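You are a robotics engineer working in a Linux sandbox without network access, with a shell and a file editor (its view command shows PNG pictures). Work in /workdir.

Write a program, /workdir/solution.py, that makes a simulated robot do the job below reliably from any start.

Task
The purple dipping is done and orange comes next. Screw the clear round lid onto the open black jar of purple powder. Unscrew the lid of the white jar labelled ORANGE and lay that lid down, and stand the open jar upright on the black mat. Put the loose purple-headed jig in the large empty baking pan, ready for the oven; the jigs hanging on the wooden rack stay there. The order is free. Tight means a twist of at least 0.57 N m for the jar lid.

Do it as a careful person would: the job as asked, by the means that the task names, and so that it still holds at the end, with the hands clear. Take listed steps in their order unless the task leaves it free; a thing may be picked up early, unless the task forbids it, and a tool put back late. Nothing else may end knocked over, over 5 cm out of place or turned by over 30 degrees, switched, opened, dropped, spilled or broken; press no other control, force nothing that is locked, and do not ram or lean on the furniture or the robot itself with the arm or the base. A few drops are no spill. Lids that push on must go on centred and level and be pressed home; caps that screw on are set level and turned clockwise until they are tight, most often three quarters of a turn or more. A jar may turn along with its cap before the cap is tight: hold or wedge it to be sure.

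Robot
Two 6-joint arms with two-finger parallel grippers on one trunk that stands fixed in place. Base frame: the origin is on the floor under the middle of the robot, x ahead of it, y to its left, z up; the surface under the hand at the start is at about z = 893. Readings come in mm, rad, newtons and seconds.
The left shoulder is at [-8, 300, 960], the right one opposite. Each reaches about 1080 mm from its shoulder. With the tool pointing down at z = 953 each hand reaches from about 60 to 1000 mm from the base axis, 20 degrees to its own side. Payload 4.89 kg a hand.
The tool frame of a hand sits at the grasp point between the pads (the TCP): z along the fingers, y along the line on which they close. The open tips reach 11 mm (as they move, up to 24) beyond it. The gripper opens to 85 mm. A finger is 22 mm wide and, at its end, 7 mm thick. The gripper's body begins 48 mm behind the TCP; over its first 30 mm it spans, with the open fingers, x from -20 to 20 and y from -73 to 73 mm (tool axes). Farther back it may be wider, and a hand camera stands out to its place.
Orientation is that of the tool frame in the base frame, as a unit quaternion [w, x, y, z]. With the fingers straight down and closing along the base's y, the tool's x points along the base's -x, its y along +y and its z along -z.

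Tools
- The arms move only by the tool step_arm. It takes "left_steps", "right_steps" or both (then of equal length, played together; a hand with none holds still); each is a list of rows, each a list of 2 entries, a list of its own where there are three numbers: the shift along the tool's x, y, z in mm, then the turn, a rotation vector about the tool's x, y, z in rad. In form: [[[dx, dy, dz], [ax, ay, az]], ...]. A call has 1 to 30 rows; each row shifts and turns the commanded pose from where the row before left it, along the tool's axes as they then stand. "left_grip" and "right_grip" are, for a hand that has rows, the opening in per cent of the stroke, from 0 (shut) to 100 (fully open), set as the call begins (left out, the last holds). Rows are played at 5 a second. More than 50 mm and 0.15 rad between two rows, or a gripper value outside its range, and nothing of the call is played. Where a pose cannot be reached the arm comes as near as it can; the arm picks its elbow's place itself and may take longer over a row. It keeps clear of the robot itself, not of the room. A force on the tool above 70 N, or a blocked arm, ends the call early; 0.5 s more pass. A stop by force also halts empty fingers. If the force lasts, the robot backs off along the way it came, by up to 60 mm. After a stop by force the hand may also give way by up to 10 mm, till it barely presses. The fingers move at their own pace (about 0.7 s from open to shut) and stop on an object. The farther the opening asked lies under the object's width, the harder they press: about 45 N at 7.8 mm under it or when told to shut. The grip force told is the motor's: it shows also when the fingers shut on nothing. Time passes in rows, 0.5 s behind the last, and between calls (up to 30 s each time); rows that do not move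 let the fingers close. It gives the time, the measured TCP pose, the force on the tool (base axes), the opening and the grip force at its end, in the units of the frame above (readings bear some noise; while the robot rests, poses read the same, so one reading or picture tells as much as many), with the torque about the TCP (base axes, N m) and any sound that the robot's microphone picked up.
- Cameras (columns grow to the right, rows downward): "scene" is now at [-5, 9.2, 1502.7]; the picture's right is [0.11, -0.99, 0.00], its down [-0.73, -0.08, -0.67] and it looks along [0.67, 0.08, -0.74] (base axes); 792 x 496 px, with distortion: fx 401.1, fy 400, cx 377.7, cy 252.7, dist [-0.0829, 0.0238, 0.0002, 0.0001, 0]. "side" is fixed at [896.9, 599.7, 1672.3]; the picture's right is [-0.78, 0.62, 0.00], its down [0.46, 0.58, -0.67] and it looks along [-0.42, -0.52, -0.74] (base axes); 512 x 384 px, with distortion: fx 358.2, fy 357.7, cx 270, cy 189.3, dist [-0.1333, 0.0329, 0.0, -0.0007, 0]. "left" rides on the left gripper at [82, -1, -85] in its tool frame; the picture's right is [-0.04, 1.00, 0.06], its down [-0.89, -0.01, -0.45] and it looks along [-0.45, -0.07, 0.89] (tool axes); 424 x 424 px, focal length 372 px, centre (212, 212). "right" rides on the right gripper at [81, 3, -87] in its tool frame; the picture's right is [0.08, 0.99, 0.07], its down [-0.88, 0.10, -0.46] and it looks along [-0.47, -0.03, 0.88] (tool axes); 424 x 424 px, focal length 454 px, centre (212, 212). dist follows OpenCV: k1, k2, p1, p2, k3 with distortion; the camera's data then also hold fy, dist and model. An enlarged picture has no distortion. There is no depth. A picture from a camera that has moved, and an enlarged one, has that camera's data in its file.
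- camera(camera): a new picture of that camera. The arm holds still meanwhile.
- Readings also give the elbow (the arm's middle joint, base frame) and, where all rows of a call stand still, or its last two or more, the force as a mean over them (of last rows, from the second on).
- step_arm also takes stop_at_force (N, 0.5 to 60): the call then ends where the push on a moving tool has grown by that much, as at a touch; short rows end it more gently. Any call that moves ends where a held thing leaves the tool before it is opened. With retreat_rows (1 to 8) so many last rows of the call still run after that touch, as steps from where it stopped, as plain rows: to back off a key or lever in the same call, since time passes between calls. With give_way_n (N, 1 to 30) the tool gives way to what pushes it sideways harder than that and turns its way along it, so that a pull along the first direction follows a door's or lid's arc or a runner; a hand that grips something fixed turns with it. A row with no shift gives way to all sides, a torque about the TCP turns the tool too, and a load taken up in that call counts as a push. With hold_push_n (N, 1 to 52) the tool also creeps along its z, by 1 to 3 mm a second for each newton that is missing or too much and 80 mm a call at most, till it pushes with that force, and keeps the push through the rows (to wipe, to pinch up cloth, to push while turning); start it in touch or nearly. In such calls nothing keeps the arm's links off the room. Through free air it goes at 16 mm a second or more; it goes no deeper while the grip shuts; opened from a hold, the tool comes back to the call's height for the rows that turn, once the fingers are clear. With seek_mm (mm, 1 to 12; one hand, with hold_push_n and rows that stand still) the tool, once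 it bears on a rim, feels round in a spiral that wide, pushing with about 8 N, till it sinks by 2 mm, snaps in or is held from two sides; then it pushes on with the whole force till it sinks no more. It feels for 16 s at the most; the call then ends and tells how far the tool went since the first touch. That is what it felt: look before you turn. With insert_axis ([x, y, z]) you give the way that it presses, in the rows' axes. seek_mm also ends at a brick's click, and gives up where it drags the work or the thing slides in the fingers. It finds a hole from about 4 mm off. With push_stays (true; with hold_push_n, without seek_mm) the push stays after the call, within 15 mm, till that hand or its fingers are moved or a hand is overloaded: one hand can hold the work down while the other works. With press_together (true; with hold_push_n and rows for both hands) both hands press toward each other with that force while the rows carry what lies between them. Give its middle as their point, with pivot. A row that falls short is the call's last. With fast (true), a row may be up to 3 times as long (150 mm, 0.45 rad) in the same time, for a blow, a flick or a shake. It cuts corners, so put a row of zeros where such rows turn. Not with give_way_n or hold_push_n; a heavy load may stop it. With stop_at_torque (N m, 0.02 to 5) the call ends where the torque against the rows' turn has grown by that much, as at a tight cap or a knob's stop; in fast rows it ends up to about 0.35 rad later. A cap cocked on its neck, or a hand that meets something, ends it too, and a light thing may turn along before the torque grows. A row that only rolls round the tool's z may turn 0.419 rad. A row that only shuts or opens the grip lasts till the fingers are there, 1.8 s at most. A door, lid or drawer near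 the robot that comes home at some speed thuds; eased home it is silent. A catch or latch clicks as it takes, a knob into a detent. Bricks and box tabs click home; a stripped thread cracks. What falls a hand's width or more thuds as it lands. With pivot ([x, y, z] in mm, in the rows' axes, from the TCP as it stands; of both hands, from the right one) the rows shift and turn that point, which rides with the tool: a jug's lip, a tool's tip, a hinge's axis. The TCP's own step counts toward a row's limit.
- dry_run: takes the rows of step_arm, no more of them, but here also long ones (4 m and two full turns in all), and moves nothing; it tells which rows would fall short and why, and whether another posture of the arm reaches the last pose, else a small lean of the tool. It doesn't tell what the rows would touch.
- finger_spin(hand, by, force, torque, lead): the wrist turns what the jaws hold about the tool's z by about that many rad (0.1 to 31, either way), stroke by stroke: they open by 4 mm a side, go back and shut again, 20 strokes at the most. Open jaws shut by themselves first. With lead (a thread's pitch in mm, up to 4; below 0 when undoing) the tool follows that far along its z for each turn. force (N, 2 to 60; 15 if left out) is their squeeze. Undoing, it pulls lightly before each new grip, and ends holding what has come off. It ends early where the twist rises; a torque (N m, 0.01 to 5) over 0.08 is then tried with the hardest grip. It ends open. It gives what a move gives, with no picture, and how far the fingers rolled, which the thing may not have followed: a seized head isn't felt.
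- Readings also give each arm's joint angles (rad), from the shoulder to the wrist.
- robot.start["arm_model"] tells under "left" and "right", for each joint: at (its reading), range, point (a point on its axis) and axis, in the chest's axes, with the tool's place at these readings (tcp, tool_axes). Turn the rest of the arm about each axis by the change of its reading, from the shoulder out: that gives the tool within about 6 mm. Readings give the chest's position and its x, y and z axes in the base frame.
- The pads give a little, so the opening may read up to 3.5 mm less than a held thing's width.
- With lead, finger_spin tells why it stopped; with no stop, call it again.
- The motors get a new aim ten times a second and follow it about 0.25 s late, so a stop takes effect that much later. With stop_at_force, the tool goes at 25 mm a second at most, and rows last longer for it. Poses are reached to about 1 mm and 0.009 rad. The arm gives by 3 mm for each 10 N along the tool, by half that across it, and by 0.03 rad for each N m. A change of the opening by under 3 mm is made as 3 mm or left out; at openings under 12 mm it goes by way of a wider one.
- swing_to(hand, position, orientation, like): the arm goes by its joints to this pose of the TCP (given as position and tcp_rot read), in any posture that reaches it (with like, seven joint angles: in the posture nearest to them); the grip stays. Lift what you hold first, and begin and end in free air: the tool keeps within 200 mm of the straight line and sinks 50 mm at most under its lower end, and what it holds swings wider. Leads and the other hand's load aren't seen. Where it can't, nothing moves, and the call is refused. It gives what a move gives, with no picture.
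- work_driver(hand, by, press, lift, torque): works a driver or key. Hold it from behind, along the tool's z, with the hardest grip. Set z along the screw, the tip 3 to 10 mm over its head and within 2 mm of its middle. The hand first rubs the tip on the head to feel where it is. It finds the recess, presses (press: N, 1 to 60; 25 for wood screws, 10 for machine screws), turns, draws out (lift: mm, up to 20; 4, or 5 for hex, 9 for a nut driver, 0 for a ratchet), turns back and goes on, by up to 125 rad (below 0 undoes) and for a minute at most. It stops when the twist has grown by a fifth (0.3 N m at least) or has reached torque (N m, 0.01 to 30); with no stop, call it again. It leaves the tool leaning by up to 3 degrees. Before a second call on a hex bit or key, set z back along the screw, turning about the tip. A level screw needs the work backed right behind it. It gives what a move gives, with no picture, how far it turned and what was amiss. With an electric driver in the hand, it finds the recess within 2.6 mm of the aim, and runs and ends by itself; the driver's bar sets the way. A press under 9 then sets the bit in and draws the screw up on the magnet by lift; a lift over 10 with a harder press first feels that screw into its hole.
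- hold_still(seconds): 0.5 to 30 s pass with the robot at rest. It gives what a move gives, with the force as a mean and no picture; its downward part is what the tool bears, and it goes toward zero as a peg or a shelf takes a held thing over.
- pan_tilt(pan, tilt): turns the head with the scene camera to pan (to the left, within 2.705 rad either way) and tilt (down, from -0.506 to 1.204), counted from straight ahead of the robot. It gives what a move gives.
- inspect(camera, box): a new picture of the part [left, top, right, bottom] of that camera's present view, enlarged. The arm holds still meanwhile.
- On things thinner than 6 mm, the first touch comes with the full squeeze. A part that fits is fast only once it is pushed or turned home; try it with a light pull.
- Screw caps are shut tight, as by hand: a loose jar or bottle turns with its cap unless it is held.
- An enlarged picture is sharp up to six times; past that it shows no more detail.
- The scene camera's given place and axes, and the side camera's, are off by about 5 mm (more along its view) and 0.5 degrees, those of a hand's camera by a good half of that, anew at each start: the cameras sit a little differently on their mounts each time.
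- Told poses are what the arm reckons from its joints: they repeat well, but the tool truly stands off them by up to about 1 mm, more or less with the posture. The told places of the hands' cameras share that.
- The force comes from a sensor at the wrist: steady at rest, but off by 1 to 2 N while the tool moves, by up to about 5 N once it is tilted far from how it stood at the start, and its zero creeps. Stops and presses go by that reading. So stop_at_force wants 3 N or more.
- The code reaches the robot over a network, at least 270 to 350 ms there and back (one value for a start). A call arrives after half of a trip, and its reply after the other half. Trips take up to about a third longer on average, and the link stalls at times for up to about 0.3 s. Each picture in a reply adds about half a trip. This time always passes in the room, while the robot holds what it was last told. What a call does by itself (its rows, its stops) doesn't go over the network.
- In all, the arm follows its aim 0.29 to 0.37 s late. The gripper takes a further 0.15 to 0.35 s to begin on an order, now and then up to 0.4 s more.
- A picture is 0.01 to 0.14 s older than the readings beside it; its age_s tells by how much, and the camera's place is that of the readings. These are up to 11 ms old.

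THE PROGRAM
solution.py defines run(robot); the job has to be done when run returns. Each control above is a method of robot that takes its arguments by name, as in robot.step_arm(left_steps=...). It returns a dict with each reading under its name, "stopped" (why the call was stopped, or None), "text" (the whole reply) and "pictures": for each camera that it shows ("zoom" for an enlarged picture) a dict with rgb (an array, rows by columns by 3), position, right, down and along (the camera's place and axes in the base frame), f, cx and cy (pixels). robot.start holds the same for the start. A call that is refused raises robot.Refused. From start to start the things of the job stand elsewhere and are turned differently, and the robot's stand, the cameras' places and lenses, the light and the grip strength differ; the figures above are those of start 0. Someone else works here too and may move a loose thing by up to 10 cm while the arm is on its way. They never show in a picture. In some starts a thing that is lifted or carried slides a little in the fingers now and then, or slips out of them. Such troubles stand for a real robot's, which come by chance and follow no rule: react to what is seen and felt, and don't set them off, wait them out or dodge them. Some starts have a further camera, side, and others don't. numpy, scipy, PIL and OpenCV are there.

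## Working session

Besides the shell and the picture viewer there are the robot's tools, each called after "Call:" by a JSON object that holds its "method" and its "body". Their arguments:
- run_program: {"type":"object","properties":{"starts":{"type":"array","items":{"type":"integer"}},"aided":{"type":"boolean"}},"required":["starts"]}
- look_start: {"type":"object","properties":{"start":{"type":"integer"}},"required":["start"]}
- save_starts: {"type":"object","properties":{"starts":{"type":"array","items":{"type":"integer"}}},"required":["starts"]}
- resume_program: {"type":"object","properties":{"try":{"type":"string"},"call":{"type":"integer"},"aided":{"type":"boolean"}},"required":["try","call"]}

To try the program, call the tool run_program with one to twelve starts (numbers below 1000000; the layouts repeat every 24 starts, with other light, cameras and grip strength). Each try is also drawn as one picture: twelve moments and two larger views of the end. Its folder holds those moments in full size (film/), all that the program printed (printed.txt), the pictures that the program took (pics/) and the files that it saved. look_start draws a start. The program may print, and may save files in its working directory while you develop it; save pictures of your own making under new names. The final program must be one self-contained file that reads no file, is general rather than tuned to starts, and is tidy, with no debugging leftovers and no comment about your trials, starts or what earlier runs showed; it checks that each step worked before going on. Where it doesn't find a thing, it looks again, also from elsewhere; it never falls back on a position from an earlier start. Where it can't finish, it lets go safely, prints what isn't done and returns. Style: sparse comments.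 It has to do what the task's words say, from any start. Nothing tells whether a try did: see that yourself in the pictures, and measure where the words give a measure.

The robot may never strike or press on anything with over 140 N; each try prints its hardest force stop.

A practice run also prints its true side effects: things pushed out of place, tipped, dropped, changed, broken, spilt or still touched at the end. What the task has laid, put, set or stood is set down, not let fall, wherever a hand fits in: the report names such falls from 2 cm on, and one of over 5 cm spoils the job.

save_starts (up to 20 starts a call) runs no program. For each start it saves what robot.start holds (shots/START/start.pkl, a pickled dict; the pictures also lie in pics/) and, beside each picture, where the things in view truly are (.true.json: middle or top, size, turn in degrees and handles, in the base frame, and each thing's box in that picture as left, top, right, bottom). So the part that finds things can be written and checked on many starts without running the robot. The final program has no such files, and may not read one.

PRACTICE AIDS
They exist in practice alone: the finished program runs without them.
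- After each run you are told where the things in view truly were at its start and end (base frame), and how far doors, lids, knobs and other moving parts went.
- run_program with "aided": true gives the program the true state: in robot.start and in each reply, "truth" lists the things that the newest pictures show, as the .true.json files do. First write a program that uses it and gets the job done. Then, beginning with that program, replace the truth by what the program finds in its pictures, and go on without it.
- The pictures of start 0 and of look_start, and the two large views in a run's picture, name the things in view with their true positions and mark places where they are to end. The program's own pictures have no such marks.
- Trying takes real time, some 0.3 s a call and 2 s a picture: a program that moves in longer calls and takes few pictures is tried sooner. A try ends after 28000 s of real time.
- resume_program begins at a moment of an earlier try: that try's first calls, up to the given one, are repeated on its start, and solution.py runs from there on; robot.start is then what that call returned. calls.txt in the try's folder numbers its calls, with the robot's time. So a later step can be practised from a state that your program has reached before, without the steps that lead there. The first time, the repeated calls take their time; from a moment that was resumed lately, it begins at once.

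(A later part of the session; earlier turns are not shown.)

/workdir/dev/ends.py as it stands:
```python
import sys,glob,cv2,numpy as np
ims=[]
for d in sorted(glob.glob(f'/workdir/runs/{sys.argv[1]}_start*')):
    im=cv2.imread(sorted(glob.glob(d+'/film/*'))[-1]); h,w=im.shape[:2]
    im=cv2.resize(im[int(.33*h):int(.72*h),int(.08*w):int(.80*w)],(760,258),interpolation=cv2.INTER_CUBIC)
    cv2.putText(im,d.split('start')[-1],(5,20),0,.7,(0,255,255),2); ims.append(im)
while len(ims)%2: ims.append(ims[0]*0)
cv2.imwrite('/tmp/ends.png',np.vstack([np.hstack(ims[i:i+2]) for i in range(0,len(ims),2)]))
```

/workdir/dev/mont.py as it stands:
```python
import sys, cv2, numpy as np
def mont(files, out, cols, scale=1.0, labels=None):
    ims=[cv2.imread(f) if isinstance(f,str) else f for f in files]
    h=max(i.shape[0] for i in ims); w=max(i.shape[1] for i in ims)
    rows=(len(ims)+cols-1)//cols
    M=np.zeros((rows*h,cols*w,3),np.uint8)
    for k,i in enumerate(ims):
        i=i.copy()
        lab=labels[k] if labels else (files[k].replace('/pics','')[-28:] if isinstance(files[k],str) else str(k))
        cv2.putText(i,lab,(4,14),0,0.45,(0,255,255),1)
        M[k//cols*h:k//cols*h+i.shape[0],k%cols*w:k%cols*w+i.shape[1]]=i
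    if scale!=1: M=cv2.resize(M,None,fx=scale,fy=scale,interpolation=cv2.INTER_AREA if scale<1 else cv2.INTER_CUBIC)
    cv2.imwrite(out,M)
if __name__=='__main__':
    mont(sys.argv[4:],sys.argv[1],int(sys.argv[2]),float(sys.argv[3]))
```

Call:
{"method": "run_program", "body": {"starts": [25702,26711,27720,28729,29738,30747,31756,32765,33774,34783,35792,36801]}}

```text
start 25702: the program ran to its end; ended at 548 s after 238 calls; force stops 0; side effects: none; picture: runs/047_start25702/film.png
truly, at the start (base frame, mm): powder paint jar middle [630.0, -51.0, 887.0], turned -135.0 degrees; powder paint jar middle [683.0, -250.0, 885.0], turned -179.0 degrees; black bench mat top [685.0, 19.0, 857.0], turned -178.0 degrees; freshly painted jig middle [779.0, -189.0, 859.0], turned -177.0 degrees; baking pan middle [635.0, 383.0, 862.0], turned 88.0 degrees; jar lid middle [683.0, -250.0, 913.0], turned -179.0 degrees; left oven door middle [824.0, -411.0, 1020.0], turned to 0.0 degrees (shut 0.0, open 105.0); tweezers leg middle [601.0, -157.0, 861.0], turned to -0.0 degrees (shut 0.0, open 4.0); long tweezers middle [609.0, -149.0, 861.0], turned 6.0 degrees; spare masking pin middle [637.0, -134.0, 858.0], turned -94.0 degrees; jar lid middle [584.0, 71.0, 862.0], turned -178.0 degrees; wooden jig rack middle [682.0, -627.0, 1094.0], turned -117.0 degrees; flat parts box lid middle [774.0, -111.0, 872.0], turned to -0.0 degrees (shut 0.0, open 150.0); flat parts box middle [772.0, -109.0, 862.0], turned -144.0 degrees; spare masking pin middle [603.0, -1.0, 858.0], turned -70.0 degrees; ball jig middle [678.0, 44.0, 859.0], turned -134.0 degrees
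truly, at the end (base frame, mm): powder paint jar middle [631.0, -51.0, 887.0], turned -135.0 degrees; powder paint jar middle [636.0, 131.0, 887.0], turned -179.0 degrees; black bench mat top [685.0, 19.0, 857.0], turned -178.0 degrees; freshly painted jig middle [615.0, 388.0, 862.0], turned -169.0 degrees; baking pan middle [635.0, 383.0, 862.0], turned 88.0 degrees; extinguisher strap middle [497.0, -785.0, 1100.0], turned to 0.0 degrees (shut 0.0, open 110.0); forceps handle middle [604.0, 544.0, 856.0], turned to -0.0 degrees (shut 0.0, open 30.0); locking forceps middle [587.0, 564.0, 856.0], turned -177.0 degrees; jig with eyes middle [700.0, -602.0, 1187.0], turned 153.0 degrees; jig with eyes middle [677.0, -647.0, 1187.0], turned 153.0 degrees; wooden jig rack middle [682.0, -627.0, 1094.0], turned -117.0 degrees; jig with eyes middle [748.0, -504.0, 1187.0], turned 153.0 degrees; fire extinguisher middle [479.0, -822.0, 1093.0], turned -178.0 degrees; fan switch middle [488.0, 662.0, 767.0], turned to -0.0 degrees (shut 0.0, open 50.0)
truly, parts that move: left oven door turns from 0 (shut) to 105 (open) degrees: 0 at the start, 0 to 0 on the way, 0 at the end; tweezers leg turns from 0 (shut) to 4 (open) degrees: -0 at the start, -0 to -0 on the way, -0 at the end; flat parts box lid turns from 0 (shut) to 150 (open) degrees: -0 at the start, -0 to -0 on the way, -0 at the end; forceps handle turns from 0 (shut) to 30 (open) degrees: -0 at the start, -0 to -0 on the way, -0 at the end; extinguisher strap turns from 0 (shut) to 110 (open) degrees: 0 at the start, 0 to 0 on the way, 0 at the end; fan switch turns from 0 (shut) to 50 (open) degrees: -0 at the start, -0 to -0 on the way, -0 at the end; foam-lined jig box lid turns from 0 (shut) to 150 (open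) degrees: -0 at the start, -0 to -0 on the way, -0 at the end
The purple jar is shut with 0.82 N m.
Done: screwing the clear lid onto the purple jar.
Done: unscrewing the orange jar's lid and laying it down.
Done: standing the open orange jar on the mat.
Setback in put_jig_in_pan: the thing did not come to rest on the bench
Done: putting the jig in the baking pan.

start 26711: the program ran to its end; ended at 472 s after 216 calls; force stops 0; side effects: none; picture: runs/047_start26711/film.png
truly, at the start (base frame, mm): powder paint jar middle [483.0, -176.0, 917.0], turned -49.0 degrees; powder paint jar middle [579.0, -415.0, 914.0], turned 160.0 degrees; black bench mat top [637.0, -123.0, 882.0], turned 173.0 degrees; freshly painted jig middle [704.0, -379.0, 884.0], turned 174.0 degrees; baking pan middle [590.0, 319.0, 887.0], turned -56.0 degrees; jar lid middle [579.0, -415.0, 947.0], turned 160.0 degrees; tweezers leg middle [518.0, -316.0, 887.0], turned to -0.0 degrees (shut 0.0, open 4.0); long tweezers middle [529.0, -312.0, 887.0], turned -18.0 degrees; jar lid middle [531.0, -46.0, 888.0], turned 173.0 degrees; spare masking pin middle [554.0, -288.0, 883.0], turned -103.0 degrees; spare masking pin middle [548.0, -245.0, 883.0], turned -101.0 degrees; spare masking pin middle [540.0, -131.0, 883.0], turned -79.0 degrees; flat parts box lid middle [713.0, -287.0, 899.0], turned to -0.0 degrees (shut 0.0, open 150.0); ball jig middle [633.0, -93.0, 885.0], turned -143.0 degrees; flat parts box middle [712.0, -284.0, 888.0], turned -153.0 degrees; split ring middle [717.0, -290.0, 887.0], turned 173.0 degrees
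truly, at the end (base frame, mm): powder paint jar middle [482.0, -175.0, 917.0], turned -49.0 degrees; powder paint jar middle [559.0, -68.0, 917.0], turned 160.0 degrees; black bench mat top [637.0, -123.0, 882.0], turned 173.0 degrees; freshly painted jig middle [597.0, 318.0, 887.0], turned 168.0 degrees; baking pan middle [590.0, 319.0, 887.0], turned -56.0 degrees; tweezers leg middle [518.0, -316.0, 887.0], turned to -0.0 degrees (shut 0.0, open 4.0); long tweezers middle [530.0, -312.0, 887.0], turned -18.0 degrees; jar lid middle [482.0, -175.0, 950.0], turned -97.0 degrees; spare masking pin middle [554.0, -288.0, 883.0], turned -103.0 degrees; spare masking pin middle [548.0, -245.0, 883.0], turned -101.0 degrees
truly, parts that move: tweezers leg turns from 0 (shut) to 4 (open) degrees: -0 at the start, -0 to -0 on the way, -0 at the end; flat parts box lid turns from 0 (shut) to 150 (open) degrees: -0 at the start, -0 to -0 on the way, -0 at the end; left oven door turns from 0 (shut) to 105 (open) degrees: 0 at the start, 0 to 0 on the way, 0 at the end; foam-lined jig box lid turns from 0 (shut) to 150 (open) degrees: -0 at the start, -0 to -0 on the way, -0 at the end; forceps handle turns from 0 (shut) to 30 (open) degrees: -0 at the start, -0 to -0 on the way, -0 at the end
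The purple jar is shut with 0.83 N m.
Done: screwing the clear lid onto the purple jar.
Done: unscrewing the orange jar's lid and laying it down.
Done: standing the open orange jar on the mat.
Done: putting the jig in the baking pan.

start 27720: the program ran to its end; ended at 460 s after 204 calls; force stops 0; side effects: none; picture: runs/047_start27720/film.png
truly, at the start (base frame, mm): powder paint jar middle [523.0, -172.0, 930.0], turned 94.0 degrees; powder paint jar middle [591.0, -389.0, 928.0], turned -175.0 degrees; black bench mat top [616.0, -109.0, 895.0], turned 178.0 degrees; freshly painted jig middle [704.0, -356.0, 898.0], turned 179.0 degrees; baking pan middle [562.0, 284.0, 901.0], turned 6.0 degrees; jar lid middle [591.0, -389.0, 960.0], turned -175.0 degrees; tweezers leg middle [518.0, -316.0, 900.0], turned to -0.0 degrees (shut 0.0, open 4.0); long tweezers middle [529.0, -310.0, 900.0], turned -11.0 degrees; jar lid middle [505.0, -41.0, 901.0], turned 178.0 degrees; spare masking pin middle [547.0, -278.0, 897.0], turned -99.0 degrees; spare masking pin middle [538.0, -237.0, 897.0], turned -96.0 degrees; spare masking pin middle [520.0, -125.0, 897.0], turned -75.0 degrees; ball jig middle [610.0, -80.0, 899.0], turned -138.0 degrees; ball jig middle [644.0, -78.0, 899.0], turned -176.0 degrees; bench mat middle [616.0, -110.0, 894.0], turned 178.0 degrees; foam-lined jig box lid middle [708.0, -60.0, 918.0], turned to -0.0 degrees (shut 0.0, open 150.0)
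truly, at the end (base frame, mm): powder paint jar middle [523.0, -172.0, 930.0], turned 93.0 degrees; powder paint jar middle [585.0, 23.0, 930.0], turned -175.0 degrees; black bench mat top [616.0, -109.0, 895.0], turned 178.0 degrees; freshly painted jig middle [557.0, 286.0, 901.0], turned 175.0 degrees; baking pan middle [562.0, 284.0, 901.0], turned 6.0 degrees; tweezers leg middle [518.0, -316.0, 900.0], turned to -0.0 degrees (shut 0.0, open 4.0); long tweezers middle [529.0, -310.0, 900.0], turned -11.0 degrees; spare masking pin middle [547.0, -278.0, 897.0], turned -99.0 degrees; jar lid middle [523.0, -172.0, 963.0], turned -93.0 degrees; spare masking pin middle [538.0, -237.0, 897.0], turned -96.0 degrees; forceps handle middle [607.0, 553.0, 895.0], turned to -0.0 degrees (shut 0.0, open 30.0); locking forceps middle [618.0, 579.0, 895.0], turned 122.0 degrees; fan switch middle [447.0, 639.0, 801.0], turned to -0.0 degrees (shut 0.0, open 50.0); jig with eyes middle [642.0, -710.0, 1239.0], turned 149.0 degrees
truly, parts that move: tweezers leg turns from 0 (shut) to 4 (open) degrees: -0 at the start, -0 to -0 on the way, -0 at the end; foam-lined jig box lid turns from 0 (shut) to 150 (open) degrees: -0 at the start, -0 to -0 on the way, -0 at the end; flat parts box lid turns from 0 (shut) to 150 (open) degrees: -0 at the start, -0 to -0 on the way, -0 at the end; forceps handle turns from 0 (shut) to 30 (open) degrees: -0 at the start, -0 to -0 on the way, -0 at the end; fan switch turns from 0 (shut) to 50 (open) degrees: -0 at the start, -0 to -0 on the way, -0 at the end; left oven door turns from 0 (shut) to 105 (open) degrees: 0 at the start, 0 to 0 on the way, 0 at the end
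The purple jar is shut with 0.87 N m.
Done: screwing the clear lid onto the purple jar.
Done: unscrewing the orange jar's lid and laying it down.
Done: standing the open orange jar on the mat.
Done: putting the jig in the baking pan.

start 28729: the program ran to its end; ended at 466 s after 205 calls; force stops 0; side effects: none; picture: runs/047_start28729/film.png
truly, at the start (base frame, mm): powder paint jar middle [500.0, -221.0, 912.0], turned -9.0 degrees; powder paint jar middle [602.0, -439.0, 910.0], turned -178.0 degrees; black bench mat top [639.0, -126.0, 878.0], turned 176.0 degrees; freshly painted jig middle [718.0, -376.0, 880.0], turned 177.0 degrees; baking pan middle [591.0, 262.0, 883.0], turned -96.0 degrees; jig with eyes middle [644.0, -724.0, 1212.0], turned 147.0 degrees; jar lid middle [602.0, -439.0, 942.0], turned -178.0 degrees; left oven door middle [741.0, -629.0, 1044.0], turned to 0.0 degrees (shut 0.0, open 105.0); jar lid middle [532.0, -55.0, 883.0], turned 176.0 degrees; jig with eyes middle [576.0, -827.0, 1212.0], turned 147.0 degrees; spare masking pin middle [544.0, -139.0, 879.0], turned -77.0 degrees; ball jig middle [634.0, -97.0, 881.0], turned -140.0 degrees; bench mat middle [639.0, -128.0, 876.0], turned 176.0 degrees; ball jig middle [669.0, -97.0, 881.0], turned -179.0 degrees; powder paint jar middle [900.0, -654.0, 1235.0], turned -172.0 degrees; tweezers leg middle [558.0, -311.0, 882.0], turned to -0.0 degrees (shut 0.0, open 4.0)
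truly, at the end (base frame, mm): powder paint jar middle [499.0, -220.0, 912.0], turned -10.0 degrees; powder paint jar middle [570.0, -67.0, 912.0], turned -178.0 degrees; black bench mat top [640.0, -126.0, 878.0], turned 176.0 degrees; freshly painted jig middle [573.0, 253.0, 883.0], turned 174.0 degrees; baking pan middle [591.0, 262.0, 883.0], turned -96.0 degrees; jar lid middle [499.0, -220.0, 945.0], turned -96.0 degrees; tweezers leg middle [558.0, -311.0, 882.0], turned to -0.0 degrees (shut 0.0, open 4.0); long tweezers middle [571.0, -309.0, 882.0], turned -28.0 degrees; forceps handle middle [588.0, 506.0, 877.0], turned to -0.0 degrees (shut 0.0, open 30.0); spare masking pin middle [565.0, -293.0, 879.0], turned -101.0 degrees; locking forceps middle [600.0, 532.0, 877.0], turned 117.0 degrees; spare masking pin middle [557.0, -251.0, 879.0], turned -98.0 degrees; jig with eyes middle [644.0, -724.0, 1212.0], turned 147.0 degrees; fan switch middle [499.0, 623.0, 786.0], turned to -0.0 degrees (shut 0.0, open 50.0)
truly, parts that move: left oven door turns from 0 (shut) to 105 (open) degrees: 0 at the start, 0 to 0 on the way, 0 at the end; tweezers leg turns from 0 (shut) to 4 (open) degrees: -0 at the start, -0 to -0 on the way, -0 at the end; forceps handle turns from 0 (shut) to 30 (open) degrees: -0 at the start, -0 to -0 on the way, -0 at the end; fan switch turns from 0 (shut) to 50 (open) degrees: -0 at the start, -0 to -0 on the way, -0 at the end; foam-lined jig box lid turns from 0 (shut) to 150 (open) degrees: -0 at the start, -0 to -0 on the way, -0 at the end; flat parts box lid turns from 0 (shut) to 150 (open) degrees: -0 at the start, -0 to -0 on the way, -0 at the end
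The purple jar is shut with 0.86 N m.
Done: screwing the clear lid onto the purple jar.
Done: unscrewing the orange jar's lid and laying it down.
Done: standing the open orange jar on the mat.
Done: putting the jig in the baking pan.

start 29738: the program ran to its end; ended at 506 s after 218 calls; force stops 0; side effects: none; picture: runs/047_start29738/film.png
truly, at the start (base frame, mm): powder paint jar middle [579.0, -95.0, 986.0], turned 154.0 degrees; powder paint jar middle [685.0, -306.0, 983.0], turned 175.0 degrees; black bench mat top [716.0, -21.0, 952.0], turned 179.0 degrees; freshly painted jig middle [798.0, -263.0, 954.0], turned 179.0 degrees; baking pan middle [608.0, 405.0, 958.0], turned 74.0 degrees; jar lid middle [685.0, -306.0, 1015.0], turned 175.0 degrees; tweezers leg middle [621.0, -159.0, 957.0], turned to -0.0 degrees (shut 0.0, open 4.0); long tweezers middle [633.0, -156.0, 957.0], turned -25.0 degrees; spare masking pin middle [652.0, -187.0, 953.0], turned -98.0 degrees; spare masking pin middle [642.0, -147.0, 953.0], turned -95.0 degrees; spare masking pin middle [624.0, -38.0, 953.0], turned -74.0 degrees; flat parts box lid middle [806.0, -171.0, 970.0], turned to -0.0 degrees (shut 0.0, open 150.0); jar lid middle [607.0, 43.0, 958.0], turned 179.0 degrees; flat parts box middle [804.0, -168.0, 958.0], turned -148.0 degrees; split ring middle [810.0, -174.0, 957.0], turned 179.0 degrees; bench mat middle [716.0, -22.0, 951.0], turned 179.0 degrees
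truly, at the end (base frame, mm): powder paint jar middle [578.0, -97.0, 986.0], turned 153.0 degrees; powder paint jar middle [636.0, 13.0, 986.0], turned 175.0 degrees; black bench mat top [716.0, -21.0, 952.0], turned 179.0 degrees; freshly painted jig middle [596.0, 406.0, 958.0], turned 175.0 degrees; baking pan middle [608.0, 405.0, 958.0], turned 74.0 degrees
truly, parts that move: tweezers leg turns from 0 (shut) to 4 (open) degrees: -0 at the start, -0 to -0 on the way, -0 at the end; flat parts box lid turns from 0 (shut) to 150 (open) degrees: -0 at the start, -0 to -0 on the way, -0 at the end; foam-lined jig box lid turns from 0 (shut) to 150 (open) degrees: -0 at the start, -0 to -0 on the way, -0 at the end; left oven door turns from 0 (shut) to 105 (open) degrees: 0 at the start, 0 to 0 on the way, 0 at the end; forceps handle turns from 0 (shut) to 30 (open) degrees: -0 at the start, -0 to -0 on the way, -0 at the end; fan switch turns from 0 (shut) to 50 (open) degrees: -0 at the start, -0 to -0 on the way, -0 at the end
The purple jar is shut with 0.84 N m.
Done: screwing the clear lid onto the purple jar.
Done: unscrewing the orange jar's lid and laying it down.
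Done: standing the open orange jar on the mat.
Done: putting the jig in the baking pan.

start 30747: the program ran to its end; ended at 496 s after 226 calls; force stops 0; side effects: none; picture: runs/047_start30747/film.png
truly, at the start (base frame, mm): powder paint jar middle [500.0, -148.0, 917.0], turned 106.0 degrees; powder paint jar middle [642.0, -427.0, 914.0], turned 157.0 degrees; black bench mat top [653.0, -145.0, 882.0], turned 174.0 degrees; freshly painted jig middle [725.0, -400.0, 884.0], turned 175.0 degrees; baking pan middle [637.0, 216.0, 887.0], turned -3.0 degrees; jar lid middle [642.0, -427.0, 947.0], turned 157.0 degrees; tweezers leg middle [561.0, -345.0, 886.0], turned to -0.0 degrees (shut 0.0, open 4.0); long tweezers middle [567.0, -333.0, 886.0], turned 23.0 degrees; left oven door middle [742.0, -657.0, 1051.0], turned to 0.0 degrees (shut 0.0, open 105.0); spare masking pin middle [573.0, -311.0, 883.0], turned -102.0 degrees; jig with eyes middle [641.0, -751.0, 1221.0], turned 145.0 degrees; spare masking pin middle [566.0, -269.0, 883.0], turned -99.0 degrees; flat parts box lid middle [733.0, -308.0, 898.0], turned to -0.0 degrees (shut 0.0, open 150.0); split ring middle [737.0, -311.0, 886.0], turned 174.0 degrees; flat parts box middle [731.0, -305.0, 887.0], turned -152.0 degrees; jar lid middle [545.0, -70.0, 887.0], turned 174.0 degrees
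truly, at the end (base frame, mm): powder paint jar middle [499.0, -147.0, 917.0], turned 105.0 degrees; powder paint jar middle [629.0, -11.0, 917.0], turned 158.0 degrees; black bench mat top [653.0, -145.0, 882.0], turned 174.0 degrees; freshly painted jig middle [631.0, 217.0, 887.0], turned 173.0 degrees; baking pan middle [637.0, 216.0, 887.0], turned -3.0 degrees; long tweezers middle [567.0, -333.0, 886.0], turned 23.0 degrees; tweezers leg middle [561.0, -345.0, 886.0], turned to -0.0 degrees (shut 0.0, open 4.0); spare masking pin middle [573.0, -311.0, 883.0], turned -102.0 degrees; jar lid middle [499.0, -147.0, 949.0], turned -97.0 degrees; spare masking pin middle [566.0, -269.0, 883.0], turned -99.0 degrees; fan switch middle [531.0, 618.0, 789.0], turned to -0.0 degrees (shut 0.0, open 50.0); spare masking pin middle [556.0, -155.0, 883.0], turned -78.0 degrees
truly, parts that move: tweezers leg turns from 0 (shut) to 4 (open) degrees: -0 at the start, -0 to -0 on the way, -0 at the end; left oven door turns from 0 (shut) to 105 (open) degrees: 0 at the start, 0 to 0 on the way, 0 at the end; flat parts box lid turns from 0 (shut) to 150 (open) degrees: -0 at the start, -0 to -0 on the way, -0 at the end; fan switch turns from 0 (shut) to 50 (open) degrees: -0 at the start, -0 to -0 on the way, -0 at the end; foam-lined jig box lid turns from 0 (shut) to 150 (open) degrees: -0 at the start, -0 to -0 on the way, -0 at the end
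The purple jar is shut with 0.81 N m.
Done: screwing the clear lid onto the purple jar.
Done: unscrewing the orange jar's lid and laying it down.
Done: standing the open orange jar on the mat.
Done: putting the jig in the baking pan.

start 31756: the program ran to its end; ended at 526 s after 230 calls; force stops 0; side effects: none; picture: runs/047_start31756/film.png
truly, at the start (base frame, mm): powder paint jar middle [620.0, 225.0, 1043.0], turned 62.0 degrees; powder paint jar middle [697.0, -279.0, 1040.0], turned -169.0 degrees; black bench mat top [667.0, 28.0, 1008.0], turned -175.0 degrees; freshly painted jig middle [778.0, -210.0, 1010.0], turned -174.0 degrees; baking pan middle [570.0, 392.0, 1014.0], turned 14.0 degrees; jar lid middle [548.0, 81.0, 1013.0], turned -175.0 degrees; spare masking pin middle [574.0, 0.0, 1009.0], turned -67.0 degrees; ball jig middle [657.0, 56.0, 1011.0], turned -131.0 degrees; bench mat middle [667.0, 27.0, 1006.0], turned -174.0 degrees; ball jig middle [691.0, 62.0, 1011.0], turned -169.0 degrees; foam-lined jig box lid middle [752.0, 89.0, 1032.0], turned to -0.0 degrees (shut 0.0, open 150.0); spare masking pin middle [606.0, -109.0, 1009.0], turned -88.0 degrees; hard foam pad middle [751.0, 94.0, 1018.0], turned -174.0 degrees; foam-lined jig box middle [749.0, 113.0, 1017.0], turned -174.0 degrees; long tweezers middle [621.0, -177.0, 1013.0], turned 19.0 degrees; tweezers leg middle [613.0, -188.0, 1013.0], turned to -0.0 degrees (shut 0.0, open 4.0)
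truly, at the end (base frame, mm): powder paint jar middle [620.0, 225.0, 1043.0], turned 62.0 degrees; powder paint jar middle [572.0, -58.0, 1043.0], turned -171.0 degrees; black bench mat top [667.0, 28.0, 1008.0], turned -175.0 degrees; freshly painted jig middle [558.0, 391.0, 1014.0], turned -175.0 degrees; baking pan middle [570.0, 392.0, 1014.0], turned 14.0 degrees; forceps handle middle [552.0, 678.0, 1007.0], turned to -0.0 degrees (shut 0.0, open 30.0); locking forceps middle [532.0, 700.0, 1007.0], turned -176.0 degrees; jar lid middle [620.0, 225.0, 1075.0], turned -85.0 degrees
truly, parts that move: foam-lined jig box lid turns from 0 (shut) to 150 (open) degrees: -0 at the start, -0 to -0 on the way, -0 at the end; tweezers leg turns from 0 (shut) to 4 (open) degrees: -0 at the start, -0 to -0 on the way, -0 at the end; forceps handle turns from 0 (shut) to 30 (open) degrees: -0 at the start, -0 to -0 on the way, -0 at the end; flat parts box lid turns from 0 (shut) to 150 (open) degrees: -0 at the start, -0 to -0 on the way, -0 at the end; left oven door turns from 0 (shut) to 105 (open) degrees: 0 at the start, 0 to 0 on the way, 0 at the end
The purple jar is shut with 0.82 N m.
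Done: screwing the clear lid onto the purple jar.
Done: unscrewing the orange jar's lid and laying it down.
Done: standing the open orange jar on the mat.
Done: putting the jig in the baking pan.

start 32765: the program ran to its end; ended at 516 s after 220 calls; force stops 0; side effects: none; picture: runs/047_start32765/film.png
truly, at the start (base frame, mm): powder paint jar middle [542.0, -119.0, 1023.0], turned 1.0 degrees; powder paint jar middle [630.0, -320.0, 1020.0], turned 166.0 degrees; black bench mat top [622.0, -27.0, 988.0], turned -177.0 degrees; freshly painted jig middle [733.0, -269.0, 990.0], turned -177.0 degrees; baking pan middle [532.0, 380.0, 994.0], turned 86.0 degrees; jar lid middle [503.0, 32.0, 993.0], turned -177.0 degrees; tweezers leg middle [525.0, -233.0, 993.0], turned to -0.0 degrees (shut 0.0, open 4.0); long tweezers middle [535.0, -224.0, 993.0], turned 7.0 degrees; spare masking pin middle [526.0, -52.0, 989.0], turned -70.0 degrees; jar lid middle [630.0, -320.0, 1053.0], turned 166.0 degrees; spare masking pin middle [567.0, -206.0, 989.0], turned -94.0 degrees; spare masking pin middle [554.0, -165.0, 989.0], turned -91.0 degrees; ball jig middle [613.0, 2.0, 991.0], turned -133.0 degrees; bench mat middle [622.0, -29.0, 986.0], turned -177.0 degrees; ball jig middle [648.0, 6.0, 991.0], turned -171.0 degrees; foam-lined jig box lid middle [711.0, 31.0, 1012.0], turned to -0.0 degrees (shut 0.0, open 150.0)
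truly, at the end (base frame, mm): powder paint jar middle [543.0, -119.0, 1023.0], turned 0.0 degrees; powder paint jar middle [537.0, 15.0, 1023.0], turned 165.0 degrees; black bench mat top [622.0, -27.0, 988.0], turned -177.0 degrees; freshly painted jig middle [522.0, 377.0, 993.0], turned -180.0 degrees; baking pan middle [532.0, 380.0, 994.0], turned 86.0 degrees; forceps handle middle [524.0, 581.0, 987.0], turned to -0.0 degrees (shut 0.0, open 30.0); locking forceps middle [514.0, 609.0, 987.0], turned 164.0 degrees; tweezers leg middle [525.0, -233.0, 993.0], turned to -0.0 degrees (shut 0.0, open 4.0); long tweezers middle [535.0, -224.0, 993.0], turned 7.0 degrees; spare masking pin middle [567.0, -206.0, 989.0], turned -94.0 degrees; jar lid middle [543.0, -119.0, 1056.0], turned -88.0 degrees; spare masking pin middle [554.0, -165.0, 989.0], turned -91.0 degrees
truly, parts that move: tweezers leg turns from 0 (shut) to 4 (open) degrees: -0 at the start, -0 to -0 on the way, -0 at the end; foam-lined jig box lid turns from 0 (shut) to 150 (open) degrees: -0 at the start, -0 to -0 on the way, -0 at the end; forceps handle turns from 0 (shut) to 30 (open) degrees: -0 at the start, -0 to -0 on the way, -0 at the end; flat parts box lid turns from 0 (shut) to 150 (open) degrees: -0 at the start, -0 to -0 on the way, -0 at the end; left oven door turns from 0 (shut) to 105 (open) degrees: 0 at the start, 0 to 0 on the way, 0 at the end
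The purple jar is shut with 0.82 N m.
Done: screwing the clear lid onto the purple jar.
Done: unscrewing the orange jar's lid and laying it down.
Done: standing the open orange jar on the mat.
Done: putting the jig in the baking pan.

start 33774: the program ran to its end; ended at 493 s after 221 calls; force stops 0; side effects: none; picture: runs/047_start33774/film.png
truly, at the start (base frame, mm): powder paint jar middle [598.0, 161.0, 786.0], turned 92.0 degrees; powder paint jar middle [698.0, -222.0, 784.0], turned -167.0 degrees; black bench mat top [652.0, 37.0, 756.0], turned -174.0 degrees; freshly painted jig middle [759.0, -166.0, 758.0], turned -173.0 degrees; baking pan middle [538.0, 401.0, 760.0], turned -83.0 degrees; jar lid middle [698.0, -222.0, 812.0], turned -167.0 degrees; foam-lined jig box lid middle [725.0, 90.0, 775.0], turned to -0.0 degrees (shut 0.0, open 150.0); heavy ball jig middle [804.0, 326.0, 760.0], turned -127.0 degrees; hard foam pad middle [725.0, 94.0, 764.0], turned -173.0 degrees; foam-lined jig box middle [723.0, 111.0, 763.0], turned -173.0 degrees; tweezers leg middle [580.0, -144.0, 760.0], turned to -0.0 degrees (shut 0.0, open 4.0); long tweezers middle [588.0, -135.0, 759.0], turned 10.0 degrees; jar lid middle [548.0, 81.0, 760.0], turned -174.0 degrees; heavy ball jig middle [819.0, 348.0, 760.0], turned -111.0 degrees; steel jig tray middle [813.0, 361.0, 759.0], turned -125.0 degrees; spare masking pin middle [614.0, -118.0, 757.0], turned -90.0 degrees
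truly, at the end (base frame, mm): powder paint jar middle [597.0, 160.0, 786.0], turned 92.0 degrees; powder paint jar middle [556.0, -48.0, 786.0], turned -167.0 degrees; black bench mat top [652.0, 37.0, 756.0], turned -174.0 degrees; freshly painted jig middle [528.0, 399.0, 764.0], turned 152.0 degrees; baking pan middle [538.0, 401.0, 760.0], turned -83.0 degrees; forceps handle middle [552.0, 613.0, 755.0], turned to -0.0 degrees (shut 0.0, open 30.0); locking forceps middle [536.0, 632.0, 755.0], turned -176.0 degrees; jig with eyes middle [708.0, -578.0, 1047.0], turned 157.0 degrees; jig with eyes middle [689.0, -625.0, 1047.0], turned 157.0 degrees; fan switch middle [414.0, 660.0, 676.0], turned to -0.0 degrees (shut 0.0, open 50.0); wooden jig rack middle [692.0, -604.0, 967.0], turned -113.0 degrees; jig with eyes middle [750.0, -478.0, 1047.0], turned 157.0 degrees; fire extinguisher middle [504.0, -811.0, 965.0], turned -174.0 degrees
truly, parts that move: foam-lined jig box lid turns from 0 (shut) to 150 (open) degrees: -0 at the start, -0 to -0 on the way, -0 at the end; tweezers leg turns from 0 (shut) to 4 (open) degrees: -0 at the start, -0 to -0 on the way, -0 at the end; forceps handle turns from 0 (shut) to 30 (open) degrees: -0 at the start, -0 to -0 on the way, -0 at the end; flat parts box lid turns from 0 (shut) to 150 (open) degrees: -0 at the start, -0 to -0 on the way, -0 at the end; fan switch turns from 0 (shut) to 50 (open) degrees: -0 at the start, -0 to -0 on the way, -0 at the end; left oven door turns from 0 (shut) to 105 (open) degrees: 0 at the start, 0 to 0 on the way, 0 at the end
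The purple jar is shut with 0.95 N m.
Done: screwing the clear lid onto the purple jar.
Done: unscrewing the orange jar's lid and laying it down.
Done: standing the open orange jar on the mat.
Done: putting the jig in the baking pan.

start 34783: the program ran to its end; ended at 517 s after 222 calls; force stops 0; side effects: none; picture: runs/047_start34783/film.png
truly, at the start (base frame, mm): powder paint jar middle [551.0, -56.0, 874.0], turned -170.0 degrees; powder paint jar middle [671.0, -267.0, 871.0], turned -176.0 degrees; black bench mat top [658.0, 7.0, 843.0], turned -178.0 degrees; freshly painted jig middle [753.0, -204.0, 845.0], turned -177.0 degrees; baking pan middle [551.0, 407.0, 848.0], turned 150.0 degrees; jar lid middle [671.0, -267.0, 900.0], turned -176.0 degrees; tweezers leg middle [574.0, -170.0, 847.0], turned to -0.0 degrees (shut 0.0, open 4.0); long tweezers middle [582.0, -162.0, 847.0], turned 6.0 degrees; spare masking pin middle [610.0, -147.0, 844.0], turned -94.0 degrees; spare masking pin middle [599.0, -111.0, 844.0], turned -91.0 degrees; jar lid middle [556.0, 59.0, 848.0], turned -178.0 degrees; spare masking pin middle [576.0, -14.0, 844.0], turned -70.0 degrees; flat parts box lid middle [748.0, -124.0, 859.0], turned to -0.0 degrees (shut 0.0, open 150.0); ball jig middle [651.0, 32.0, 846.0], turned -134.0 degrees; left oven door middle [799.0, -425.0, 1004.0], turned to 0.0 degrees (shut 0.0, open 105.0); flat parts box middle [746.0, -122.0, 849.0], turned -144.0 degrees
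truly, at the end (base frame, mm): powder paint jar middle [551.0, -56.0, 874.0], turned -170.0 degrees; powder paint jar middle [608.0, 121.0, 874.0], turned -176.0 degrees; black bench mat top [658.0, 7.0, 843.0], turned -178.0 degrees; freshly painted jig middle [555.0, 416.0, 852.0], turned 153.0 degrees; baking pan middle [551.0, 407.0, 848.0], turned 150.0 degrees; forceps handle middle [587.0, 518.0, 842.0], turned to -0.0 degrees (shut 0.0, open 30.0); locking forceps middle [584.0, 543.0, 842.0], turned 149.0 degrees; jig with eyes middle [674.0, -616.0, 1167.0], turned 153.0 degrees; jig with eyes middle [651.0, -662.0, 1167.0], turned 153.0 degrees; extinguisher strap middle [471.0, -801.0, 1082.0], turned to 0.0 degrees (shut 0.0, open 110.0); jig with eyes middle [722.0, -519.0, 1167.0], turned 153.0 degrees; wooden jig rack middle [656.0, -642.0, 1077.0], turned -117.0 degrees; fan switch middle [459.0, 652.0, 755.0], turned to -0.0 degrees (shut 0.0, open 50.0); fire extinguisher middle [453.0, -837.0, 1075.0], turned -178.0 degrees
truly, parts that move: tweezers leg turns from 0 (shut) to 4 (open) degrees: -0 at the start, -0 to -0 on the way, -0 at the end; flat parts box lid turns from 0 (shut) to 150 (open) degrees: -0 at the start, -0 to -0 on the way, -0 at the end; left oven door turns from 0 (shut) to 105 (open) degrees: 0 at the start, 0 to 0 on the way, 0 at the end; forceps handle turns from 0 (shut) to 30 (open) degrees: -0 at the start, -0 to -0 on the way, -0 at the end; extinguisher strap turns from 0 (shut) to 110 (open) degrees: 0 at the start, 0 to 0 on the way, 0 at the end; fan switch turns from 0 (shut) to 50 (open) degrees: -0 at the start, -0 to -0 on the way, -0 at the end; foam-lined jig box lid turns from 0 (shut) to 150 (open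) degrees: -0 at the start, -0 to -0 on the way, -0 at the end
The purple jar is shut with 0.99 N m.
Done: screwing the clear lid onto the purple jar.
Done: unscrewing the orange jar's lid and laying it down.
Done: standing the open orange jar on the mat.
Done: putting the jig in the baking pan.

start 35792: the program ran to its end; ended at 540 s after 226 calls; force stops 0; side effects: none; picture: runs/047_start35792/film.png
truly, at the start (base frame, mm): powder paint jar middle [599.0, 175.0, 855.0], turned 115.0 degrees; powder paint jar middle [692.0, -252.0, 852.0], turned -158.0 degrees; black bench mat top [679.0, 37.0, 823.0], turned -176.0 degrees; freshly painted jig middle [782.0, -179.0, 825.0], turned -176.0 degrees; baking pan middle [594.0, 411.0, 828.0], turned 76.0 degrees; jar lid middle [692.0, -252.0, 882.0], turned -158.0 degrees; tweezers leg middle [597.0, -148.0, 827.0], turned to -0.0 degrees (shut 0.0, open 4.0); long tweezers middle [605.0, -140.0, 827.0], turned 8.0 degrees; spare masking pin middle [633.0, -124.0, 824.0], turned -93.0 degrees; spare masking pin middle [621.0, -87.0, 824.0], turned -90.0 degrees; jar lid middle [572.0, 87.0, 828.0], turned -176.0 degrees; jig with eyes middle [760.0, -505.0, 1138.0], turned 155.0 degrees; ball jig middle [671.0, 62.0, 826.0], turned -132.0 degrees; flat parts box lid middle [775.0, -96.0, 837.0], turned to -0.0 degrees (shut 0.0, open 150.0); foam-lined jig box lid middle [758.0, 90.0, 844.0], turned to -0.0 degrees (shut 0.0, open 150.0); left oven door middle [836.0, -406.0, 980.0], turned to 0.0 degrees (shut 0.0, open 105.0)
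truly, at the end (base frame, mm): powder paint jar middle [600.0, 176.0, 855.0], turned 115.0 degrees; powder paint jar middle [576.0, -46.0, 855.0], turned -158.0 degrees; black bench mat top [680.0, 37.0, 823.0], turned -176.0 degrees; freshly painted jig middle [588.0, 406.0, 828.0], turned 172.0 degrees; baking pan middle [594.0, 411.0, 828.0], turned 76.0 degrees; extinguisher strap middle [508.0, -804.0, 1057.0], turned to 0.0 degrees (shut 0.0, open 110.0); jig with eyes middle [713.0, -607.0, 1138.0], turned 155.0 degrees; jig with eyes middle [690.0, -655.0, 1138.0], turned 155.0 degrees; wooden jig rack middle [695.0, -634.0, 1051.0], turned -115.0 degrees; jig with eyes middle [760.0, -505.0, 1138.0], turned 155.0 degrees; forceps handle middle [660.0, 575.0, 822.0], turned to -0.0 degrees (shut 0.0, open 30.0); fan switch middle [455.0, 698.0, 737.0], turned to -0.0 degrees (shut 0.0, open 50.0); locking forceps middle [649.0, 599.0, 822.0], turned 166.0 degrees
truly, parts that move: tweezers leg turns from 0 (shut) to 4 (open) degrees: -0 at the start, -0 to -0 on the way, -0 at the end; flat parts box lid turns from 0 (shut) to 150 (open) degrees: -0 at the start, -0 to -0 on the way, -0 at the end; foam-lined jig box lid turns from 0 (shut) to 150 (open) degrees: -0 at the start, -0 to -0 on the way, -0 at the end; left oven door turns from 0 (shut) to 105 (open) degrees: 0 at the start, 0 to 0 on the way, 0 at the end; extinguisher strap turns from 0 (shut) to 110 (open) degrees: 0 at the start, 0 to 0 on the way, 0 at the end; forceps handle turns from 0 (shut) to 30 (open) degrees: -0 at the start, -0 to -0 on the way, -0 at the end; fan switch turns from 0 (shut) to 50 (open) degrees: -0 at the start, -0 to -0 on the way, -0 at the end
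The purple jar is shut with 0.80 N m.
Done: screwing the clear lid onto the purple jar.
Done: unscrewing the orange jar's lid and laying it down.
Done: standing the open orange jar on the mat.
Done: putting the jig in the baking pan.

start 36801: the program ran to its end; ended at 504 s after 219 calls; force stops 0; side effects: none; picture: runs/047_start36801/film.png
truly, at the start (base frame, mm): powder paint jar middle [631.0, -65.0, 885.0], turned -27.0 degrees; powder paint jar middle [671.0, -320.0, 882.0], turned -162.0 degrees; black bench mat top [685.0, -11.0, 851.0], turned -180.0 degrees; freshly painted jig middle [782.0, -251.0, 853.0], turned -179.0 degrees; baking pan middle [613.0, 407.0, 856.0], turned 73.0 degrees; jar lid middle [575.0, 50.0, 856.0], turned -180.0 degrees; spare masking pin middle [593.0, -31.0, 852.0], turned -72.0 degrees; ball jig middle [678.0, 17.0, 854.0], turned -136.0 degrees; ball jig middle [712.0, 20.0, 854.0], turned -174.0 degrees; bench mat middle [685.0, -13.0, 849.0], turned -179.0 degrees; foam-lined jig box lid middle [773.0, 40.0, 871.0], turned to -0.0 degrees (shut 0.0, open 150.0); hard foam pad middle [773.0, 45.0, 860.0], turned -179.0 degrees; foam-lined jig box middle [773.0, 64.0, 859.0], turned -179.0 degrees; jar lid middle [671.0, -320.0, 914.0], turned -162.0 degrees; spare masking pin middle [614.0, -140.0, 852.0], turned -93.0 degrees; long tweezers middle [636.0, -150.0, 855.0], turned 19.0 degrees
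truly, at the end (base frame, mm): powder paint jar middle [631.0, -65.0, 885.0], turned -27.0 degrees; powder paint jar middle [649.0, 117.0, 885.0], turned -162.0 degrees; black bench mat top [685.0, -11.0, 851.0], turned -180.0 degrees; freshly painted jig middle [603.0, 400.0, 856.0], turned 176.0 degrees; baking pan middle [613.0, 407.0, 856.0], turned 73.0 degrees; jig with eyes middle [735.0, -596.0, 1175.0], turned 151.0 degrees; jig with eyes middle [677.0, -702.0, 1175.0], turned 151.0 degrees
truly, parts that move: foam-lined jig box lid turns from 0 (shut) to 150 (open) degrees: -0 at the start, -0 to -0 on the way, -0 at the end; tweezers leg turns from 0 (shut) to 4 (open) degrees: -0 at the start, -0 to -0 on the way, -0 at the end; left oven door turns from 0 (shut) to 105 (open) degrees: 0 at the start, 0 to 0 on the way, 0 at the end; flat parts box lid turns from 0 (shut) to 150 (open) degrees: -0 at the start, -0 to -0 on the way, -0 at the end; forceps handle turns from 0 (shut) to 30 (open) degrees: -0 at the start, -0 to -0 on the way, -0 at the end
The purple jar is shut with 1.07 N m.
Done: screwing the clear lid onto the purple jar.
Done: unscrewing the orange jar's lid and laying it down.
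Done: standing the open orange jar on the mat.
Done: putting the jig in the baking pan.
```

```bash
cd /workdir && python3 dev/ends.py 047; tail -42 runs/047_start25702/calls.txt | tr '\n' ';' | sed 's/ s step_arm//g'; echo; f=$(ls runs/047_start25702/pics/*.png | tail -12); echo $f | xargs -n1 basename | tr '\n' ' '; cd runs/047_start25702/pics; python3 ../../../dev/mont.py /tmp/m.png 4 0.48 $(ls *.png | tail -12); cd /workdir; md5sum solution.py; grep -h "N m" runs/04[67]_*/printed.txt | awk '{print $7}' | sort | sed -n '1p;$p'; grep -c Setback runs/04[67]_*/printed.txt | grep -v ":0"
```

```text
197 450.9;198 452.4;199 452.8 s camera;200 456.2;201 456.6 s camera;202 458.8;203 460.6;204 463.4;205 464.7;206 465.9;207 467.8;208 471.2;209 473.2;210 474.4;211 476.4;212 478.3;213 479.7;214 484.5;215 486.9;216 487.3 s inspect;217 492.5 s inspect;218 493.1 s inspect;219 501.6;220 501.9 s camera;221 505.6;222 505.9 s camera;223 508.2;224 510.0;225 512.6;226 513.8;227 515.1;228 517.1;229 524.2;230 525.6;231 526.0 s inspect;232 532.8;233 535.4;234 536.9;235 538.5;236 541.3;237 541.7 s inspect;238 547.2 s inspect;
233_zoom.png 235_zoom.png 238_right.png 240_right.png 256_zoom.png 257_zoom.png 259_zoom.png 261_left.png 263_left.png 273_zoom.png 279_zoom.png 280_zoom.png d970880420055f44666125e2c640e322  solution.py
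0.80
1.07
runs/046_start15612/printed.txt:2
runs/047_start25702/printed.txt:1
```

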